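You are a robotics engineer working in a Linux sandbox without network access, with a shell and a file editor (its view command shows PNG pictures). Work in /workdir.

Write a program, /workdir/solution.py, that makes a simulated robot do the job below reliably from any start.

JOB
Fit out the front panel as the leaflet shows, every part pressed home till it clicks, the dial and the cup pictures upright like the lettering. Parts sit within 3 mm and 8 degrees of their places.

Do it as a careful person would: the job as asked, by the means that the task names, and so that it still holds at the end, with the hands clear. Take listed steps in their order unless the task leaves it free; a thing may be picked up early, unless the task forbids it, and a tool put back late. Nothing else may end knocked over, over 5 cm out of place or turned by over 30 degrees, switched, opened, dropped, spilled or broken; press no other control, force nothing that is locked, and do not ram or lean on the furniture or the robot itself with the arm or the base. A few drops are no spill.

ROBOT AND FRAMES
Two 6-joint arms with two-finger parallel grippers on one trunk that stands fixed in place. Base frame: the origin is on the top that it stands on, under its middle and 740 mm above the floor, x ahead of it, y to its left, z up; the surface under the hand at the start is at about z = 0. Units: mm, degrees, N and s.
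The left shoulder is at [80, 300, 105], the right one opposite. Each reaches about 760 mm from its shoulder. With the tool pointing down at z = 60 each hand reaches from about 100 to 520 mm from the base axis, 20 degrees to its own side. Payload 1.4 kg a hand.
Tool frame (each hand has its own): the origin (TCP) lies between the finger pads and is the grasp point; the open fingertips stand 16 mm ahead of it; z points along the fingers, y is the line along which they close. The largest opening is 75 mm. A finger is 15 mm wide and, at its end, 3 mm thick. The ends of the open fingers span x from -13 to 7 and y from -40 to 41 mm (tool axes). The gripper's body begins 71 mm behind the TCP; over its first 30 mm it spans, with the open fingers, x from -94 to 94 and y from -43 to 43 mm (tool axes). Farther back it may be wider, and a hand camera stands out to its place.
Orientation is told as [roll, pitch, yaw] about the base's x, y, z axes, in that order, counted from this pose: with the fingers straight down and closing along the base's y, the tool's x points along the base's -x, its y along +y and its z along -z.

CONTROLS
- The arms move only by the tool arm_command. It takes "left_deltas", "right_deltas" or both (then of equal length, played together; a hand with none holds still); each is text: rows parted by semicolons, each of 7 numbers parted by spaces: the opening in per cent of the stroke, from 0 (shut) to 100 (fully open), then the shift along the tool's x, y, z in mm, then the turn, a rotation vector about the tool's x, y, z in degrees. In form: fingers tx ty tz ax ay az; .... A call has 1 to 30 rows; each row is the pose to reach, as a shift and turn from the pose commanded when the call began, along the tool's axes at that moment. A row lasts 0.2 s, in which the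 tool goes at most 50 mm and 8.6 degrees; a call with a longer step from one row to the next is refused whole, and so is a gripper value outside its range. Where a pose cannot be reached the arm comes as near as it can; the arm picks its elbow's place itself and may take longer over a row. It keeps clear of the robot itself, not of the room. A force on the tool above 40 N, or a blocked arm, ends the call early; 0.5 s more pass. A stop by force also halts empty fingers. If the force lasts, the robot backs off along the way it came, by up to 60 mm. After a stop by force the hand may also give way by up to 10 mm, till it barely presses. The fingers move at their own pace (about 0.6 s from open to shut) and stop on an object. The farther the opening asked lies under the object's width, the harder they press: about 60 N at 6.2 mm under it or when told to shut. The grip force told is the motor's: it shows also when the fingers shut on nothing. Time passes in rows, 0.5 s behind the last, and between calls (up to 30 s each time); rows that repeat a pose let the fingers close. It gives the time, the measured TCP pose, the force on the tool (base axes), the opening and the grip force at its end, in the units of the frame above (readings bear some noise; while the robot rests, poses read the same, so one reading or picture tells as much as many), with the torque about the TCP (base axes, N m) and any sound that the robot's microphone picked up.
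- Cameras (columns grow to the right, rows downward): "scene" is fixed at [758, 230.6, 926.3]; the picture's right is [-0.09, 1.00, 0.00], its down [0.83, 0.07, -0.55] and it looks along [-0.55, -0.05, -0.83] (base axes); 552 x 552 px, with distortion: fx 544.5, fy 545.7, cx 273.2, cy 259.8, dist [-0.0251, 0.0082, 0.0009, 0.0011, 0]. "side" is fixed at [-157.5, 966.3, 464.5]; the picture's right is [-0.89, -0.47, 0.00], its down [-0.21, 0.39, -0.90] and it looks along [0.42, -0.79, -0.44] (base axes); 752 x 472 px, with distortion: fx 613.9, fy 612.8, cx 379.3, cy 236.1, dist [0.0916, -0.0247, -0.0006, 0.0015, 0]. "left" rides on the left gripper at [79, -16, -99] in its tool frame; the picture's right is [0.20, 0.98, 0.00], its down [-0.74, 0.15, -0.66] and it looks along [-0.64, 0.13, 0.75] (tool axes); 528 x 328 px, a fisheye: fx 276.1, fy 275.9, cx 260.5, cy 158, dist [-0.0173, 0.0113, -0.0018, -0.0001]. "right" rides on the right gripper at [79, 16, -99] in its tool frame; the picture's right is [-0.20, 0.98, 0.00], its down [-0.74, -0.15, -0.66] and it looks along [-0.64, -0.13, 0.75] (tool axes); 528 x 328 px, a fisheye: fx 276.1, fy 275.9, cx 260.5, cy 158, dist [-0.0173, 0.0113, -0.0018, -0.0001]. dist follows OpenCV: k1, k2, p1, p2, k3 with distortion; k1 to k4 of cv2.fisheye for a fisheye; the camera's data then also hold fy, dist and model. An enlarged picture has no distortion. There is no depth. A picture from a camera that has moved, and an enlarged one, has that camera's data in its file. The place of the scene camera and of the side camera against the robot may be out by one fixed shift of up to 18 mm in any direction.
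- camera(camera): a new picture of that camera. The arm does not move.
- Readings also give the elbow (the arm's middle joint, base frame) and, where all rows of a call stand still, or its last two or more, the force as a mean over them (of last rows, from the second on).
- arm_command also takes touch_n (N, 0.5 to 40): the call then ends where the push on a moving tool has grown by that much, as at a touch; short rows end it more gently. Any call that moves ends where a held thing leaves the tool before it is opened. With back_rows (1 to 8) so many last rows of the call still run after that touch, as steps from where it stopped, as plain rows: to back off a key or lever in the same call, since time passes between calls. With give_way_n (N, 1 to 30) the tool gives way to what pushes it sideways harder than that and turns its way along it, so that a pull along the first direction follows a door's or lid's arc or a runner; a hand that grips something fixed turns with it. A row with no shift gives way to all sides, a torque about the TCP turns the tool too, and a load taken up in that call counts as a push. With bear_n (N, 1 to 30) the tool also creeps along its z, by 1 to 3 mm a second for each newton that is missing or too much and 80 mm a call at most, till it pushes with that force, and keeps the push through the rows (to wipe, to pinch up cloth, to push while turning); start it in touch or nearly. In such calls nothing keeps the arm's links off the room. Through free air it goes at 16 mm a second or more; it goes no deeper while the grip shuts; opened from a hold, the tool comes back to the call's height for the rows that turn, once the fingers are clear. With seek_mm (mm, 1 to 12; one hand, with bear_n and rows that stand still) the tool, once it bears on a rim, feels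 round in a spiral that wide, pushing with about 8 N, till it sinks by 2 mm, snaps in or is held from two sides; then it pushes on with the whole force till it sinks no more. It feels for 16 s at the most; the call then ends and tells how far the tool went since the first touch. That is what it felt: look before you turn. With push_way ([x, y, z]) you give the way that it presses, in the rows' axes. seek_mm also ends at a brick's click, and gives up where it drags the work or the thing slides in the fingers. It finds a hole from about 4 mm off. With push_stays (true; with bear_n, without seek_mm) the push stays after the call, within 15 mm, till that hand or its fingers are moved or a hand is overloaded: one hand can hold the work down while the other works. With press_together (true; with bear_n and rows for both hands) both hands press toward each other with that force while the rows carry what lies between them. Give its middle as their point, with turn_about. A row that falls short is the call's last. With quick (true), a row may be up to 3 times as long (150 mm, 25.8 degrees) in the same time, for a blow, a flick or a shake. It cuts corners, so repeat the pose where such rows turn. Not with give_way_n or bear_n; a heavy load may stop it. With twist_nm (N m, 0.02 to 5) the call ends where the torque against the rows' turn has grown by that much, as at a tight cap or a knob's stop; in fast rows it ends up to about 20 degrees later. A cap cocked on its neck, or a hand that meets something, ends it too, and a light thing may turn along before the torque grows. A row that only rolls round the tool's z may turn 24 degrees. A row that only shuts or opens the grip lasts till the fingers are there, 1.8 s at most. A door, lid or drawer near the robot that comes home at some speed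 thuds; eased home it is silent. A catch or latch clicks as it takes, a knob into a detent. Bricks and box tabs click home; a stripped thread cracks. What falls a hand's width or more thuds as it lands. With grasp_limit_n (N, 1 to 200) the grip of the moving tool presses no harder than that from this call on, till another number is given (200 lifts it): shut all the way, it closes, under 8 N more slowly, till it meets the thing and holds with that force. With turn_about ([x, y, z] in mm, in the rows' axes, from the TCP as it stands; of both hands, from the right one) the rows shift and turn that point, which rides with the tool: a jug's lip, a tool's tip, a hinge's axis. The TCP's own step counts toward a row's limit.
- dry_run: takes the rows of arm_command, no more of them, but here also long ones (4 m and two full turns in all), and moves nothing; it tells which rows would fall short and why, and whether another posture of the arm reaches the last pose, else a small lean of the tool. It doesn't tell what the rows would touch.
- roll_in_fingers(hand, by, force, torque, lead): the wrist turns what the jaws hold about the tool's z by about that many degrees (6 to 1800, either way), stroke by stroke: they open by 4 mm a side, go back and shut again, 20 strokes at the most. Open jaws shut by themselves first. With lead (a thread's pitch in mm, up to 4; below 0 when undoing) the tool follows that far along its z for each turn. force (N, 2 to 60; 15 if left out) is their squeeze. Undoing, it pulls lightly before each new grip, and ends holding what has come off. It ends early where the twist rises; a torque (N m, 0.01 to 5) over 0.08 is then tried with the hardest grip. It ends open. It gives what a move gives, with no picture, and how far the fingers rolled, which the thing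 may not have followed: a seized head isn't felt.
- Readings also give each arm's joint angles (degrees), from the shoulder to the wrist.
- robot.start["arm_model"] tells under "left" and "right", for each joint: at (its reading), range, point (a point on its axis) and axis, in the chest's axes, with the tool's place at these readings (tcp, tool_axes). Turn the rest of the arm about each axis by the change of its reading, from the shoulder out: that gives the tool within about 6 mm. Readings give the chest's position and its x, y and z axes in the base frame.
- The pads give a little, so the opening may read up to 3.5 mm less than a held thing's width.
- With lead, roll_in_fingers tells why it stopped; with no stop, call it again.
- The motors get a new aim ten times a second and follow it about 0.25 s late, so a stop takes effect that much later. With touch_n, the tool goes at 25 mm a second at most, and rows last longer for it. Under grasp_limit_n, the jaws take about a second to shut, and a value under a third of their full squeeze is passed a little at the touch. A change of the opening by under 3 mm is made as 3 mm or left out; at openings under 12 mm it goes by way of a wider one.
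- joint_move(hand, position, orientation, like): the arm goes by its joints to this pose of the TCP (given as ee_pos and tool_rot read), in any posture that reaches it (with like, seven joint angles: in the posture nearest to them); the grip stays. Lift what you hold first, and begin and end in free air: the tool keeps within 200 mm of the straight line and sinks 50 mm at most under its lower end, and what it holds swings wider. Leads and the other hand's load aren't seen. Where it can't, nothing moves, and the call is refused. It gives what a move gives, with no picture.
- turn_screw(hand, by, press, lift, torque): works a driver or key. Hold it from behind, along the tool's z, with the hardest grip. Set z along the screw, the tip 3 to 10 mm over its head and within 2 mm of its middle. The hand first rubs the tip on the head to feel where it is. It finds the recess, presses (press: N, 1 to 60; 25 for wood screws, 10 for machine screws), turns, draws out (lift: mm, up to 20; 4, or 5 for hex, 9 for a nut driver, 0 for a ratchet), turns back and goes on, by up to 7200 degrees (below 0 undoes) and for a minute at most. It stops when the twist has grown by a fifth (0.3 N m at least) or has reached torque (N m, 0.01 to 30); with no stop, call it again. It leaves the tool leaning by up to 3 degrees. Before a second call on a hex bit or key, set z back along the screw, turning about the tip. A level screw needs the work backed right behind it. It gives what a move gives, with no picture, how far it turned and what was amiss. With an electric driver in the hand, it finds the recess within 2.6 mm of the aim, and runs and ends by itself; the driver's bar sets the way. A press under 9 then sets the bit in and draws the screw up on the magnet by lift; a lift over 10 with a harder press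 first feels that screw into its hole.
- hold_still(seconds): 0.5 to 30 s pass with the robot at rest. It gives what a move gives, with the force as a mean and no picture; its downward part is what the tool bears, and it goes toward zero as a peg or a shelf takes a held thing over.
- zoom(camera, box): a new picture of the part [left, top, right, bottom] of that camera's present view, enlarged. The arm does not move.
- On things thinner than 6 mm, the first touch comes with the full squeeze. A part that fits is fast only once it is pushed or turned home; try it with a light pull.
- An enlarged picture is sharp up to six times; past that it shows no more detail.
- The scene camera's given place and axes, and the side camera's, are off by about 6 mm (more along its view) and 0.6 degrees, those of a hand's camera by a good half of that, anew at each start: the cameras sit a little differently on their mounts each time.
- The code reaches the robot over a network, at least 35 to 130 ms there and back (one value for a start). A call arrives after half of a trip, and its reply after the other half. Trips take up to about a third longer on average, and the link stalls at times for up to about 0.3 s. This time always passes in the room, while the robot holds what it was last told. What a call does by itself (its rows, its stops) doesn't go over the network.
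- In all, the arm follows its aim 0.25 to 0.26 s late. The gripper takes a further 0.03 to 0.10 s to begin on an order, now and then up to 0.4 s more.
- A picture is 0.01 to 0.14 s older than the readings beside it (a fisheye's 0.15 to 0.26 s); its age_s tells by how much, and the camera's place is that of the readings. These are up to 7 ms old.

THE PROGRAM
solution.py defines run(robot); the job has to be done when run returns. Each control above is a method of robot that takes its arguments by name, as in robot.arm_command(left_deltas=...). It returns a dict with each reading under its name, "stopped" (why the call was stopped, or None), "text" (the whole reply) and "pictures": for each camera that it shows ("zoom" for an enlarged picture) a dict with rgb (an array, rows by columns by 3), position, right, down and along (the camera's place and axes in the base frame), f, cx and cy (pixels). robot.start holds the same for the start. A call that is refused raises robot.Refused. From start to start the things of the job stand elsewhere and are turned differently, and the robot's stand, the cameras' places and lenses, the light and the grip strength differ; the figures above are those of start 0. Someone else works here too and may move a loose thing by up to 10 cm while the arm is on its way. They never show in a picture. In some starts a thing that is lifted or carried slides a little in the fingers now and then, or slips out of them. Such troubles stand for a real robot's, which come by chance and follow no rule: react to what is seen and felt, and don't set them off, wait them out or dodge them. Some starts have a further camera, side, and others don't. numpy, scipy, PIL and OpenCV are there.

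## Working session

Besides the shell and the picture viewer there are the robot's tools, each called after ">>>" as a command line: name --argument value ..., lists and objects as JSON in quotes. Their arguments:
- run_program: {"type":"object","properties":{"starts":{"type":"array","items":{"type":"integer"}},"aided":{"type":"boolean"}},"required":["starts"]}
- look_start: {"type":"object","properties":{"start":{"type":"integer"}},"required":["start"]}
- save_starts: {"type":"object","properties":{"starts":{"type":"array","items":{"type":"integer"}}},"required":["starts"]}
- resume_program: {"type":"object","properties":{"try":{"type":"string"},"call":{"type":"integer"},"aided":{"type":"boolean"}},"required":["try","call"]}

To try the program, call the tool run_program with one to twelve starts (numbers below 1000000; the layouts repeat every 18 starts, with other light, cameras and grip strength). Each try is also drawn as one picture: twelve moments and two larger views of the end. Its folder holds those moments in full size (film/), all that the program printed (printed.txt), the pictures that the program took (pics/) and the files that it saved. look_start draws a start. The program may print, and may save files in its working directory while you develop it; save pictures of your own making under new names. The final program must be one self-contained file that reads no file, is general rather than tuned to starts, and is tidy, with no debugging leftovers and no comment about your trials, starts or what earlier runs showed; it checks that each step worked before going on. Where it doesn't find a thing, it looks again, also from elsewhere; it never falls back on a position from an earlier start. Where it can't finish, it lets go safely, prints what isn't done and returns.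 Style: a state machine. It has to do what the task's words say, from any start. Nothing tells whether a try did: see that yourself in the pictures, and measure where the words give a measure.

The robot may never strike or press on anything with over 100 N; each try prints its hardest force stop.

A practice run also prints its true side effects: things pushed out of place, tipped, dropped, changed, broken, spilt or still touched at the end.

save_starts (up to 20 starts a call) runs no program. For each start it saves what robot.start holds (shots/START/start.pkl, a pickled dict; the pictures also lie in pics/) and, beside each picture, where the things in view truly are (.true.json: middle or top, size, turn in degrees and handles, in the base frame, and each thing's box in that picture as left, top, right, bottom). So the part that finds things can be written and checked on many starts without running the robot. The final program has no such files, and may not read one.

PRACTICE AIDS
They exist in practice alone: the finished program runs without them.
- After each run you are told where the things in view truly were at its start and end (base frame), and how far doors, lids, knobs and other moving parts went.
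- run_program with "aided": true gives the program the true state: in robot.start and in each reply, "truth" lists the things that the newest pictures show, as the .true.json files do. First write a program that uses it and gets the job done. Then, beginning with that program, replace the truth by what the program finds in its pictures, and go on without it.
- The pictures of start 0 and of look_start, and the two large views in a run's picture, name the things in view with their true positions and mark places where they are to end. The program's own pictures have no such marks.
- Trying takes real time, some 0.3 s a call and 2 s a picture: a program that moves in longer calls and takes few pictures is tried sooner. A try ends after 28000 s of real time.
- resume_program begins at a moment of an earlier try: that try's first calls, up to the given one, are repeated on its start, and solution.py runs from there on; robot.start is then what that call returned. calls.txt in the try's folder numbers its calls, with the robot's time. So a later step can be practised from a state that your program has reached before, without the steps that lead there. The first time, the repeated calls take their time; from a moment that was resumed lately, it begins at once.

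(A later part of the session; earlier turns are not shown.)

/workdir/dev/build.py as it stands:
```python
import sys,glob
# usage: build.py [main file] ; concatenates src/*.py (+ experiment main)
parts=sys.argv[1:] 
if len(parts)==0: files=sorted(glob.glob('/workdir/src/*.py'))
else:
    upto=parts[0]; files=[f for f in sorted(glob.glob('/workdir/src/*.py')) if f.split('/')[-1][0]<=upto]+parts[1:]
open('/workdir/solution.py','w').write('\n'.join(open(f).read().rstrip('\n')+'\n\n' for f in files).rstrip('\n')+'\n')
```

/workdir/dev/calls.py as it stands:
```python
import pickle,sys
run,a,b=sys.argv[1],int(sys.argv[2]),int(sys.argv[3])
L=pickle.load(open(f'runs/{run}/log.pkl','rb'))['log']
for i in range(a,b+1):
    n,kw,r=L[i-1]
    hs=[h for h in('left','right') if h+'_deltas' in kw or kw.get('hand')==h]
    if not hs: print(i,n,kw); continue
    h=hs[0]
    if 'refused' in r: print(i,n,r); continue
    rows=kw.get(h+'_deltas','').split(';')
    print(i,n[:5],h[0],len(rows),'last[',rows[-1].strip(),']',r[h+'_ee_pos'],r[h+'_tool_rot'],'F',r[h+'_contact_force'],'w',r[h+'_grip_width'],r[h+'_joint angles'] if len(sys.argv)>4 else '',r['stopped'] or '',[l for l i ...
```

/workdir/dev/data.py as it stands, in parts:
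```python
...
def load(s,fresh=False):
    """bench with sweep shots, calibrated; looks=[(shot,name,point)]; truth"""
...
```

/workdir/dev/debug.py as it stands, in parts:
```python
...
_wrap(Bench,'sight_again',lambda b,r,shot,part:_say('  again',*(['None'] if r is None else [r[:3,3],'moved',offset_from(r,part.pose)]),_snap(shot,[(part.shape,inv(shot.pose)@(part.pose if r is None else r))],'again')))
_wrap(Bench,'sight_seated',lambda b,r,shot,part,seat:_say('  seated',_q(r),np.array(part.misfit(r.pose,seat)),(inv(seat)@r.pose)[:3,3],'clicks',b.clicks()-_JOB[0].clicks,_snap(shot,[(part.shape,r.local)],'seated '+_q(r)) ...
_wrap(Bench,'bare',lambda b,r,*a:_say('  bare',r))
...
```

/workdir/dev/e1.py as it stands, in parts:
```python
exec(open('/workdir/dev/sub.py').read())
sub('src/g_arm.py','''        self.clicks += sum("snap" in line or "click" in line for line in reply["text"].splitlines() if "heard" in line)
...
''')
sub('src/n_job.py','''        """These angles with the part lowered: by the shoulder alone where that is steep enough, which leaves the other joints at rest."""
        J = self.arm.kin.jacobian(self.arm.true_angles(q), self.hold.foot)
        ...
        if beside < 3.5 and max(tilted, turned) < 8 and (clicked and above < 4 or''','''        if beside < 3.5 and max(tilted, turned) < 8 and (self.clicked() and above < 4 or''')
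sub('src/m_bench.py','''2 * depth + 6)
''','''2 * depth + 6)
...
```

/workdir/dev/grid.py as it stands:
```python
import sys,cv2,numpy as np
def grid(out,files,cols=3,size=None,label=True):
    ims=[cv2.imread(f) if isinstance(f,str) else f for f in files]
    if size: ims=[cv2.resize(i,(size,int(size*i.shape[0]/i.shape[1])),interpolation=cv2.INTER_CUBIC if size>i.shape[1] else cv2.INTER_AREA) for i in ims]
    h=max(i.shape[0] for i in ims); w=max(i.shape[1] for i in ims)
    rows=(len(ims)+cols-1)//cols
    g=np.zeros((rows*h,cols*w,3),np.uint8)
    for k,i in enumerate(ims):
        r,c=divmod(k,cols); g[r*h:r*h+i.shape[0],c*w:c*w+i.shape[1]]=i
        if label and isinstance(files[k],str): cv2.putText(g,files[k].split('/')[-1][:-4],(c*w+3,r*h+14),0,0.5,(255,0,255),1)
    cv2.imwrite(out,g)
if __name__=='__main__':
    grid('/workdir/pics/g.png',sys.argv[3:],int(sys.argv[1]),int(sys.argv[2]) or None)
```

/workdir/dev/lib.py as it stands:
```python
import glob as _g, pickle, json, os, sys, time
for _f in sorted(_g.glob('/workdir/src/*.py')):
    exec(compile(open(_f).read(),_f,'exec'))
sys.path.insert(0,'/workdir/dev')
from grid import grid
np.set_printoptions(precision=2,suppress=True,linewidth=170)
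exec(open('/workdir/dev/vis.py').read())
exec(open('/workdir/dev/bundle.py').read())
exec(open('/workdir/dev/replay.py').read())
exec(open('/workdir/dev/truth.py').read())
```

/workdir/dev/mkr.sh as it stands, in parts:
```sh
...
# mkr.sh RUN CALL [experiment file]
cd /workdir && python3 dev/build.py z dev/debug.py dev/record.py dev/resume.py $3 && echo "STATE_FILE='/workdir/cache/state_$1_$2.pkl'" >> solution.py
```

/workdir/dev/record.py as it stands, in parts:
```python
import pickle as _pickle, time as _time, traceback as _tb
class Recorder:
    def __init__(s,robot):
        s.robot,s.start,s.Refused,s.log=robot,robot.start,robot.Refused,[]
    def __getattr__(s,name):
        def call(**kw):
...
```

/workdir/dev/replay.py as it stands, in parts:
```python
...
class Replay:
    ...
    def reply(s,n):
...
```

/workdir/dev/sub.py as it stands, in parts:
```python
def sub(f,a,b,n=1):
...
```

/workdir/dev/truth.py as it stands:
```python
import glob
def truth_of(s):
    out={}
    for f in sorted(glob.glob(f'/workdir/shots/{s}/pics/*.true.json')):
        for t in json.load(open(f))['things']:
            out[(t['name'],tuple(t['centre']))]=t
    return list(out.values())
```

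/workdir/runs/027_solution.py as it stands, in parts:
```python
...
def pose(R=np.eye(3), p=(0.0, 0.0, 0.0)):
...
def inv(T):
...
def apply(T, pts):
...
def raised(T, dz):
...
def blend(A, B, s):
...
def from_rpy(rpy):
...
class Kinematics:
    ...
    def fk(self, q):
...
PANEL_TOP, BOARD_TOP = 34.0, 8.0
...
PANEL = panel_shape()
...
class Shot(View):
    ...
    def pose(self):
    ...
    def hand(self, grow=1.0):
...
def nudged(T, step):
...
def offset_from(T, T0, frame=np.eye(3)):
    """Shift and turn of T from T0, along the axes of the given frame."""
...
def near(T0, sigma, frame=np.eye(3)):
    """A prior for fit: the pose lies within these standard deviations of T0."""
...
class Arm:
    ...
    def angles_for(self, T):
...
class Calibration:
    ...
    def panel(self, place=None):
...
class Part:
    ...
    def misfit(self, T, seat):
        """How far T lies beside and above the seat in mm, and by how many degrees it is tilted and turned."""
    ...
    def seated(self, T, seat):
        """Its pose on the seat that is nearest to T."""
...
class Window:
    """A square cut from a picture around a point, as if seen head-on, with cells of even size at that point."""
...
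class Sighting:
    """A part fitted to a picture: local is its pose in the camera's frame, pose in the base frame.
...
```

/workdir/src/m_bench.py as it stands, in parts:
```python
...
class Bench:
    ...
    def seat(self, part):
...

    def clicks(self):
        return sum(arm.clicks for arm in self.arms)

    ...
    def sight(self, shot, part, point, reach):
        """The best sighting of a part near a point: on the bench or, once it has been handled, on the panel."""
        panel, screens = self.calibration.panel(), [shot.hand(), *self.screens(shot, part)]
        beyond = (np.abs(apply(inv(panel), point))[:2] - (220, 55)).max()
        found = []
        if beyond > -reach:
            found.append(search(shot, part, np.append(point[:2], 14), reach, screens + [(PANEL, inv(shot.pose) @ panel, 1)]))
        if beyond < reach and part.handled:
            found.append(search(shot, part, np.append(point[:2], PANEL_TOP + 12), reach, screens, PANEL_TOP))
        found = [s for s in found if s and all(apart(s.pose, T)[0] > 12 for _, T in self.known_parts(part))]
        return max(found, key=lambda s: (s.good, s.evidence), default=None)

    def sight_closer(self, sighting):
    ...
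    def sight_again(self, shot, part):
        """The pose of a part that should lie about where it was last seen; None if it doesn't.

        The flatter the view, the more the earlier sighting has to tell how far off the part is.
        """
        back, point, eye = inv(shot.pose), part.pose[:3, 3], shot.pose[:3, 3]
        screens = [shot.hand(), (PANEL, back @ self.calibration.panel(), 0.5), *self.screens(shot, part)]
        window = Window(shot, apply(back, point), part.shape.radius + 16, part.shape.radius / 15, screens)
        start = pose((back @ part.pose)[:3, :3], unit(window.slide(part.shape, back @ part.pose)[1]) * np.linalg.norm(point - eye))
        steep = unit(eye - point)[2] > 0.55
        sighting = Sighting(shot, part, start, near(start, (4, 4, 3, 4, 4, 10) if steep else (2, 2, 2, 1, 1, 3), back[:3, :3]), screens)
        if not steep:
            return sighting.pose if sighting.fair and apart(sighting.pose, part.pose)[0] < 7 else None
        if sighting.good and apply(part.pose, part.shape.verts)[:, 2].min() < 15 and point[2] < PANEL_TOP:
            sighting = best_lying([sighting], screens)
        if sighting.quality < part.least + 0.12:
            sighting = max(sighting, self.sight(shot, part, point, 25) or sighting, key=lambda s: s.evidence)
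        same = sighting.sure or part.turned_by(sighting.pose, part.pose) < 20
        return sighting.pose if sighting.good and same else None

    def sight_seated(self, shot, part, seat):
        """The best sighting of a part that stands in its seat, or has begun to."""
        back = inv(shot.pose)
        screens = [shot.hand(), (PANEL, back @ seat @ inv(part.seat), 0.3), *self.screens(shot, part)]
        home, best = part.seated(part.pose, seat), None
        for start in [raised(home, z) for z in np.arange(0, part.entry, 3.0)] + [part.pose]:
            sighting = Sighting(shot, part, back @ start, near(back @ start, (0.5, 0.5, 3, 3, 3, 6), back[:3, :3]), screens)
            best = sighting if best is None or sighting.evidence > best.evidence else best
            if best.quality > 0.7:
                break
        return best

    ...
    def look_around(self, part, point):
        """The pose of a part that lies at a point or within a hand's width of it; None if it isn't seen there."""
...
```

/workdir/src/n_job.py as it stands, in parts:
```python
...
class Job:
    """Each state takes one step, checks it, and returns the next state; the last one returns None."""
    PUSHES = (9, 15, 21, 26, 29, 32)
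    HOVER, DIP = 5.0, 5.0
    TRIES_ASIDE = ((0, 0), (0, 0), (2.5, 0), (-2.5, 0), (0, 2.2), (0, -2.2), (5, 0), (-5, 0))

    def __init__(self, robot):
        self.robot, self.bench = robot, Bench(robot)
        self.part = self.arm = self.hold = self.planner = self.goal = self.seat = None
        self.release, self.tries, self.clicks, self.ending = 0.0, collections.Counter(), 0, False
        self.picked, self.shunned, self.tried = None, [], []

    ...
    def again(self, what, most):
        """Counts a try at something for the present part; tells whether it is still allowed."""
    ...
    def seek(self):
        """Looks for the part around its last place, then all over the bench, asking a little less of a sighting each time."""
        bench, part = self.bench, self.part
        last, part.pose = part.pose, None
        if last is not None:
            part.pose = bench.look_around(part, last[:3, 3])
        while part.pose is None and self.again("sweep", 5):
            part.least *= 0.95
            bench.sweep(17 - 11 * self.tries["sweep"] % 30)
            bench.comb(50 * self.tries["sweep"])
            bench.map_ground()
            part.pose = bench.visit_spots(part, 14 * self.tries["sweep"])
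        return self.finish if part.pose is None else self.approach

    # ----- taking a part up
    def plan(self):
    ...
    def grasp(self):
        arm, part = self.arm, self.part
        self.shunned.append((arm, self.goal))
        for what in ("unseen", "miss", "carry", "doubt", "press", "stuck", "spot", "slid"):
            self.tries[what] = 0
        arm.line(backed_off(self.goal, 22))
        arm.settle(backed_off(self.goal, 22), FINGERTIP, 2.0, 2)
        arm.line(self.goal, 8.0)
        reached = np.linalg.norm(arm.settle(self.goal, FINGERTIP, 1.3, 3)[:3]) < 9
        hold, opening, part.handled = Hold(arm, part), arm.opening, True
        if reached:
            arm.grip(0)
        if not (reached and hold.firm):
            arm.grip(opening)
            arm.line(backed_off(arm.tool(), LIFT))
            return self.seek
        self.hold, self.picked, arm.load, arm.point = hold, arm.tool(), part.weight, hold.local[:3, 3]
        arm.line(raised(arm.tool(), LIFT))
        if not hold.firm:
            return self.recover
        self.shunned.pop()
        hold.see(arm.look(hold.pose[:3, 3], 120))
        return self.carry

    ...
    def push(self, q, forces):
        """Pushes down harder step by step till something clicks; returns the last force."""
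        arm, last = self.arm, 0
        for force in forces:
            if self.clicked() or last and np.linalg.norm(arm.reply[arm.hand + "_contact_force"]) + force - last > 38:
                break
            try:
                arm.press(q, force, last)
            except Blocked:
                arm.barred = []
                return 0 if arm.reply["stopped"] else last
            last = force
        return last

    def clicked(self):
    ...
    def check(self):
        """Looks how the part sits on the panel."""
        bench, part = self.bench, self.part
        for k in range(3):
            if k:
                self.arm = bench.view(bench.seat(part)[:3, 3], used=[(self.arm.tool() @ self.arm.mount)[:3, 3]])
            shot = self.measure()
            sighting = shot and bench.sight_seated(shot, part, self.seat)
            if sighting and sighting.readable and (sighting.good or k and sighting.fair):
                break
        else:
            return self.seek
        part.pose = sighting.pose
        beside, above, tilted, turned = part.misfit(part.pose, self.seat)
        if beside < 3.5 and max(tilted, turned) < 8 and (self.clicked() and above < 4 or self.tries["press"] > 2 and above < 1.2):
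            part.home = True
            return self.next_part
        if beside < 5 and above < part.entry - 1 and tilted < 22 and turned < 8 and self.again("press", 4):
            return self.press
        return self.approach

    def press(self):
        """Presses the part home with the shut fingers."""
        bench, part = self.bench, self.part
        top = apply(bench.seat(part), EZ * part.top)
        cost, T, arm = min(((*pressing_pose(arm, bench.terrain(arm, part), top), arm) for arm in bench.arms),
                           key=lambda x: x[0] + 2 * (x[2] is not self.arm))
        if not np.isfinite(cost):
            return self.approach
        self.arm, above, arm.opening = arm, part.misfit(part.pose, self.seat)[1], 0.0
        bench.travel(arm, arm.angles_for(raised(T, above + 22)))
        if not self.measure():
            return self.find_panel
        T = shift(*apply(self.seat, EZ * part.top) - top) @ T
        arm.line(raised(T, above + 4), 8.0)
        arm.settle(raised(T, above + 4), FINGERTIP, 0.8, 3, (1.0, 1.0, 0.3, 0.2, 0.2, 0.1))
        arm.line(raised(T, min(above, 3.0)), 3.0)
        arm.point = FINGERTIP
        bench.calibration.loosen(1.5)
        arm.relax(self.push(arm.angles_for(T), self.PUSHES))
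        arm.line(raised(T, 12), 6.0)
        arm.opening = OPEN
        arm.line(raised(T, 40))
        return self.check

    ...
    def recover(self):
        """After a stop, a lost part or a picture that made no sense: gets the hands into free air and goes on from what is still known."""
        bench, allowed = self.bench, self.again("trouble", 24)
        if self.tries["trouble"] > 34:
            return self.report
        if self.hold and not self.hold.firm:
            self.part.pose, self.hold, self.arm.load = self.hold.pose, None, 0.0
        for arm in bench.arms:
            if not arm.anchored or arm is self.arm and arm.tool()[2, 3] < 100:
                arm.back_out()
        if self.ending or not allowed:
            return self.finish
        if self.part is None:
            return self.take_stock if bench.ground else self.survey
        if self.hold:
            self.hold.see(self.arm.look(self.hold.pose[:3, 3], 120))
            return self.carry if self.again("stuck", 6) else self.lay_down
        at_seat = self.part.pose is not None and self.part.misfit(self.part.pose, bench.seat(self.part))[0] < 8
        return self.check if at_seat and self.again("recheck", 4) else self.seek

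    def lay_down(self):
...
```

```bash
cd /workdir && awk '$1>=445 && $1<=620' runs/027_start61/debug.txt | grep -v "settle\|  press\|height" | cut -c1-170 | head -50; python3 dev/calls.py 027_start61 462 470 | cut -c1-260
```

```text
445   measure p0.96/381 cal [-1.  -0.4 -0.6] v91
445   seated s0.93 a0.97 q0.75 sh0.9 [0.1 0.4 1.2 0.1] [-0.1 -0.   0.4] clicks 1 v92
445 == next_part green cap left t 848.10
445 == approach blue cap left t 848.10
445   pick left tilt 37.84 y -0.00 [487.9 234.6  25.1] open 34.00
447   again [494.9 228.2   8.7] moved [ 2.4  1.3 -1.8 -0.1  0.2 -0.3] v93
447   pick left tilt 37.84 y -0.01 [490.4 235.9  23.3] open 34.00
447 == grasp blue cap left t 856.60
453   hold True s0.85 a0.91 q0.65 sh0.9 w 19.00 off [ 0.3  0.1  0.2  0.2 -0.  -0.2] at [ 2.3  0.1 18.2] v94
453 == carry blue cap left t 865.00
453   plan stop tilt 37.38 [108.4 128.1  23.2] rel 0.00
455 == look_down blue cap left t 873.90
456   hold True s0.87 a0.81 q0.59 sh0.9 w 19.00 off [0.3 0.  0.1 0.4 0.2 0.1] at [ 2.4  0.  18.2] v95
456   bare True
456 == set_down blue cap left t 873.90
464 == seek blue cap left t 886.60
465 !! Blocked out of reach
465 == recover blue cap left t 888.20
468 == seek blue cap left t 891.00
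587   sight blue cap [124. 126.  14.] s0.81 a0.90 q0.63 sh1.0 [122.8 127.4   9.2] up [0. 0. 1.] v96
587 == approach blue cap left t 1098.30
587   pick left tilt 0.22 y 0.00 [124.8 127.3  26.2] open 34.00
589   again [123.6 127.7   8.8] moved [ 0.8  0.3 -0.4  0.2  0.1 -0.3] v97
589   pick left tilt 0.35 y 0.01 [125.6 127.6  25.8] open 34.00
589 == grasp blue cap left t 1103.00
595   hold True s0.84 a0.84 q0.58 sh0.9 w 19.20 off [ 0.1  0.2 -0.8  0.4  1.1  0.1] at [ 1.8  0.2 16.4] v98
595 == carry blue cap left t 1111.30
595   plan seat tilt 0.72 [316.8 251.8  59.2] rel 0.00
596 == align blue cap left t 1114.80
597   measure p0.97/218 s0.81 a0.91 q0.61 sh0.9 foot [-2.6 -0.3 31.1] rot [-0.3  0.4 -0.6] at [ 1.8  0.2 16.5] cal [-0.1  0.2 -0.9] v99
602   measure p0.98/191 s0.77 a0.89 q0.57 sh0.9 foot [ 2.  -1.  11.1] rot [-0.6 -1.4 -0.2] at [ 1.7  0.1 16.6] cal [-0.2 -1.  -1.1] v100
604   measure p0.98/189 s0.77 a0.89 q0.57 sh0.9 foot [ 1.  -1.2 11.2] rot [-0.7 -0.9 -0.5] at [ 1.7  0.1 16.6] cal [-0.4 -1.5 -0.9] v101
604 == insert blue cap left t 1124.90
614   measure p0.98/181 s0.78 a0.87 q0.54 sh0.8 foot [ 0.9  0.3 -1.1] rot [-0.  -1.7 -0.2] at [ 1.3  0.2 16.8] cal [-0.4 -1.6 -1.3] v102
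616   ## heard: snap
618 == check blue cap left t 1146.30
619   measure p0.97/240 cal [-0.6 -1.2 -0.9] v103
619   seated s0.91 a0.92 q0.70 sh0.9 [ 0.1 -0.1  1.5  0.3] [-0.1  0.1 -0.1] clicks 1 v104
619 == next_part blue cap left t 1146.30
619 == approach red cap left t 1146.30
619   pick left tilt 19.96 y 0.00 [473.    3.1  26.3] open 34.00
462 arm_c l 3 last[ 45.333 0.000 0.000 0.000 0.000 0.000 0.000 ] [102.5, 121.1, 24.4] [0.4, 38.5, 178.7] F [-1.1, -0.5, -0.7] w 34.0   []
463 arm_c l 6 last[ 45.333 5.060 1.732 -8.936 -0.352 -0.612 -0.471 ] [103.4, 120.2, 32.8] [0.9, 37.9, 179.4] F [-1.5, -0.9, -1.4] w 34.0   []
464 arm_c l 4 last[ 45.333 12.464 1.273 -14.996 -0.102 -0.601 -0.562 ] [103.3, 118.5, 52.4] [1.9, 37.3, -179.7] F [-2.1, -1.0, -0.9] w 34.0   []
465 arm_c l 11 last[ 100.000 27.631 4.552 -13.923 13.477 -34.614 -43.083 ] [107.2, 120.8, 51.3] [2.8, 33.2, -174.1] F [-0.1, 1.0, -2.9] w 74.6   ["left hand out of reach, approached as far as the arm can: row 2 (row 2: the arm would meet the robot's body; shor
466 arm_c l 2 last[ 100.000 -3.010 -0.767 1.227 -1.413 3.713 5.674 ] [104.1, 120.3, 51.9] [3.2, 33.2, -174.2] F [2.7, 2.0, -0.6] w 74.6   ["left hand out of reach, approached as far as the arm can: row 2 (row 2: the arm would meet the robot's body; short by 3.
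467 arm_c l 3 last[ 100.000 16.788 1.458 -24.820 0.000 0.000 0.000 ] [105.4, 121.7, 80.0] [2.4, 33.6, -174.6] F [0.6, -0.8, -2.9] w 74.6   []
468 joint l 1 last[  ] [105.2, 122.3, 80.1] [2.2, 33.7, -174.8] F [1.1, 0.1, -0.4] w 74.6   []
469 arm_c l 22 last[ 100.000 126.547 -137.514 17.707 34.541 -6.790 -127.353 ] [209.2, 270.6, 127.0] [8.2, -0.3, -45.3] F [-3.1, 0.6, -2.6] w 74.6   []
470 arm_c l 22 last[ 100.000 292.558 45.717 -39.851 -11.132 5.020 -142.398 ] [26.8, 498.7, 168.3] [0.2, -10.0, 99.4] F [-0.3, -0.4, -0.5] w 74.6   []
```

```bash
cd /workdir && cat > /tmp/a.py <<'EOF'
exec(open('/workdir/dev/lib.py').read())
np.set_printoptions(precision=1,suppress=True)
for run_,n in(('022_start25',653),('022_start26',155),('022_start26',300),('023_start43',415),('027_start61',687),('027_start79',577),('022_start25',215)):
    L=pickle.load(open(f'/workdir/runs/{run_}/log.pkl','rb'))['log']; k=L[n-1]; h='left' if 'left_deltas' in k[1] else 'right'
    P=lambda r: pose(from_rpy(r[h+'_tool_rot']),r[h+'_ee_pos'])
    prev=next(r for nm,_,r in L[n-2::-1] if nm!='zoom')
    out=[]
    for aim in(P(k[2]),P(prev)):
        for nm,kw,r in L[n:n+9]:
            if nm=='joint_move' or r.get('stopped'): break
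            if nm=='arm_command':
                aim=nudged(aim,np.array(kw[h+'_deltas'].split(';')[-1].split(),float)[1:]); last=r
        out.append(offset_from(P(last),aim))
    print(run_,n,k[2]['stopped'][26:60],'| miss if aim=after',out[0],'before',out[1])
EOF
python3 /tmp/a.py
```

```text
022_start25 653 nd): the arm was blocked (hand on  | miss if aim=after [-1.9 -4.3 -4.6 -0.6  0.7  0. ] before [ 1.5 -1.1  7.1  1.  -0.6 -0.2]
022_start26 155 d): the arm was blocked; the comma | miss if aim=after [ 0.1  1.5 -8.5  1.1  0.2 -0.2] before [ 1.  -0.7 -3.2  0.2 -0.1 -0.1]
022_start26 300 nd): the force on the tool passed  | miss if aim=after [-1.7 -2.2 -2.4 -0.7  0.8  0.3] before [-0.4 -1.6 -0.  -0.4  0.1  0.1]
023_start43 415 nd): the arm was blocked (hand on  | miss if aim=after [-2.2 -3.1 -4.3 -0.4  0.7  0.2] before [ 0.7 -0.6  6.6  0.9 -0.6 -0.1]
027_start61 687 nd): the arm was blocked (hand on  | miss if aim=after [-2.3  2.4 -4.1  1.   0.7  0.2] before [ 1.3  6.   7.5  2.4 -0.6 -0.1]
027_start79 577 nd): the arm was blocked (hand on  | miss if aim=after [-2.9 -4.4 -6.8 -0.8  0.8  0.1] before [ 0.6 -1.4  4.6  0.6 -0.5 -0.1]
022_start25 215 nd): the arm was blocked; the comm | miss if aim=after [  0.8  -3.3 -14.9  -0.9  -2.2   0.1] before [102.7  -1.8   1.2   1.4   1.6   0.1]
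```

```bash
cd /workdir && cat > /tmp/e.py <<'EOF'
exec(open('/workdir/dev/sub.py').read())
sub('src/n_job.py','''    PUSHES = (9, 15, 21, 26, 29, 32)
''','''    PUSHES, HARDER = (9, 15, 21), (26, 29, 32)
''')
sub('src/n_job.py','''self.push(arm.angles_for(T), self.PUSHES))''','''self.push(arm.angles_for(T), self.PUSHES + self.HARDER))''')
sub('src/n_job.py','''        """Pushes down harder step by step till something clicks; returns the last force."""''',
'''        """Pushes down harder step by step till something clicks; returns the last force.

        A stop leaves the aim between where the bent arm was and where it springs back to.
        """''')
sub('src/n_job.py','''            try:
                arm.press(q, force, last)
            except Blocked:
                arm.barred = []
                return 0 if arm.reply["stopped"] else last
''','''            bent = arm.kin.fk(arm.q)
            try:
                arm.press(q, force, last)
            except Blocked:
                arm.barred = []
                if arm.reply["stopped"]:
                    arm.aim, last = blend(arm.aim, bent, 0.4), 0
                break
''')
sub('src/n_job.py','''        last, part.pose = part.pose, None
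        if last is not None:
            part.pose = bench.look_around(part, last[:3, 3])
''','''        if part.pose is not None:
            part.pose = bench.look_around(part, part.pose[:3, 3]) if self.again("around", 5) else None
''')
sub('src/n_job.py','''        return self.finish if part.pose is None else self.approach

''','''        return self.finish if part.pose is None else self.check if self.at_seat() else self.approach

    def at_seat(self):
        """Whether the part was last known at its seat, and may be checked there once more."""
        return self.part.pose is not None and self.bench.in_seat(self.part, self.part.pose) and self.again("recheck", 4)

''')
sub('src/n_job.py','''        at_seat = self.part.pose is not None and self.part.misfit(self.part.pose, bench.seat(self.part))[0] < 8
        return self.check if at_seat and self.again("recheck", 4) else self.seek
''','''        return self.check if self.at_seat() else self.seek
''')
sub('src/n_job.py','''("unseen", "miss", "carry",''','''("unseen", "around", "miss", "carry",''')
sub('src/n_job.py','''        if beside < 3.5 and max(tilted, turned) < 8 and (''','''        if turned > (6.5 if self.clicked() else 4) and self.again("turned", 2):
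            return self.approach
        if beside < 3.5 and max(tilted, turned) < 8 and (''')
sub('src/m_bench.py','''    def clicks(self):''','''    def in_seat(self, part, T):
        return part.misfit(T, self.seat(part))[0] < 8

    def beyond_panel(self, point):
        return (np.abs(apply(inv(self.calibration.panel()), point))[:2] - (220, 55)).max()

    def clicks(self):''')
sub('src/m_bench.py','''on the bench or, once it has been handled, on the panel."""''','''on the bench or, once it has been handled, on the panel or in its seat."""''')
sub('src/m_bench.py','''        beyond = (np.abs(apply(inv(panel), point))[:2] - (220, 55)).max()
        found = []
''','''        beyond, found = self.beyond_panel(point), []
''')
sub('src/m_bench.py','''reach, screens, PANEL_TOP))
''','''reach, screens, PANEL_TOP))
        if part.handled and math.hypot(*(point - self.seat(part)[:3, 3])[:2]) < reach:
            found.append(self.sight_seated(shot, part, self.seat(part), 2.0))
''')
sub('src/m_bench.py','''        screens = [shot.hand(), (PANEL, back @ self.calibration.panel(), 0.5), *self.screens(shot, part)]
        window = Window(shot, apply(back, point), part.shape.radius + 16, part.shape.radius / 15, screens)
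''','''        if self.in_seat(part, part.pose):
            sighting = self.sight_seated(shot, part, self.seat(part), 2.0)
            if sighting.good:
                return sighting.pose
        screens = [shot.hand(), (PANEL, back @ self.calibration.panel(), 0.5), *self.screens(shot, part)]
        window = Window(shot, apply(back, point), part.shape.radius + 16, part.shape.radius / 15, screens)
''')
sub('src/m_bench.py','''        if sighting.good and apply(part.pose, part.shape.verts)[:, 2].min() < 15 and point[2] < PANEL_TOP:''',
'''        if sighting.good and apply(part.pose, part.shape.verts)[:, 2].min() < 15 and self.beyond_panel(point) > 0:''')
sub('src/m_bench.py','''    def sight_seated(self, shot, part, seat):
        """The best sighting of a part that stands in its seat, or has begun to."""''','''    def sight_seated(self, shot, part, seat, doubt):
        """The best sighting of a part that stands in its seat, or has begun to; the seat's place is in doubt by so many mm."""''')
sub('src/m_bench.py','''        home, best = part.seated(part.pose, seat), None
        for start in [raised(home, z) for z in np.arange(0, part.entry, 3.0)] + [part.pose]:
            sighting = Sighting(shot, part, back @ start, near(back @ start, (0.5, 0.5, 3, 3, 3, 6), back[:3, :3]), screens)''',
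'''        last = seat if part.pose is None or not self.in_seat(part, part.pose) else part.pose
        home, best = part.seated(last, seat), None
        for start in [raised(home, z) for z in np.arange(0, part.entry, 3.0)] + [last]:
            sighting = Sighting(shot, part, back @ start, near(back @ start, (doubt, doubt, 3, 3, 3, 6), back[:3, :3]), screens)''')
sub('src/n_job.py','bench.sight_seated(shot, part, self.seat)','bench.sight_seated(shot, part, self.seat, 0.5)')
sub('dev/debug.py','lambda b,r,shot,part,seat:_say','lambda b,r,shot,part,seat,doubt:_say')
EOF
python3 /tmp/e.py; cat dev/mkr.sh dev/resume.py; grep -n "^69[3-5]\|^ *69[3-5]" runs/027_start61/calls.txt | cut -c1-100; OMP_NUM_THREADS=1 python3 dev/state.py 027_start61 693:check
```

```text
#!/bin/sh
# mkr.sh RUN CALL [experiment file]
cd /workdir && python3 dev/build.py z dev/debug.py dev/record.py dev/resume.py $3 && echo "STATE_FILE='/workdir/cache/state_$1_$2.pkl'" >> solution.py
# dev only: goes on from a pickled job (STATE_FILE is set by dev/mkr.sh)
def load_job(robot,f):
    class U(_pickle.Unpickler):
        def persistent_load(s,x): return robot
        def find_class(s,m,n): return globals()[n] if m=='__main__' else super().find_class(m,n)
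    job,name=U(open(f,'rb')).load()
    for p,fresh in zip(job.bench.parts,parts_in_order()):
        for k,v in fresh.__dict__.items():
            if k not in ('pose','handled','home'): setattr(p,k,v)
    _JOB[0]=job
    return job,name
def _plain_run(robot):
    job,name=load_job(robot,STATE_FILE)
    if 'experiment' in globals(): return experiment(job)
    job.survey=getattr(job,name); job.run()
693:693 1276.5 s arm_command
694:694 1276.6 s zoom
695:695 1278.0 s joint_move
saved (693, 'check')
```

```bash
cd /workdir && ls runs | tail -20 && wc -l src/*.py && cat dev/mkr.sh dev/mk.sh
```

```text
025_start46
025_start47
025_start49
025_start50
025_start52
025_start53
026_solution.py
026_start54
026_start61
026_start62
026_start63
026_start64
026_start66
027_solution.py
027_start55
027_start56
027_start61
027_start66
027_start79
027_start84
   110 src/a_geom.py
   104 src/b_kin.py
    31 src/c_camera.py
   168 src/d_shape.py
   132 src/e_models.py
   185 src/f_fit.py
   276 src/g_arm.py
   121 src/h_parts.py
   103 src/i_terrain.py
   223 src/j_plan.py
   143 src/k_survey.py
   242 src/l_sight.py
   302 src/m_bench.py
   402 src/n_job.py
  2542 total
#!/bin/sh
# mkr.sh RUN CALL [experiment file]
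cd /workdir && python3 dev/build.py z dev/debug.py dev/record.py dev/resume.py $3 && echo "STATE_FILE='/workdir/cache/state_$1_$2.pkl'" >> solution.py
#!/bin/sh
cd /workdir && python3 dev/build.py z dev/debug.py dev/record.py && python3 -c "import ast;ast.parse(open('solution.py').read())" && wc -l solution.py
```

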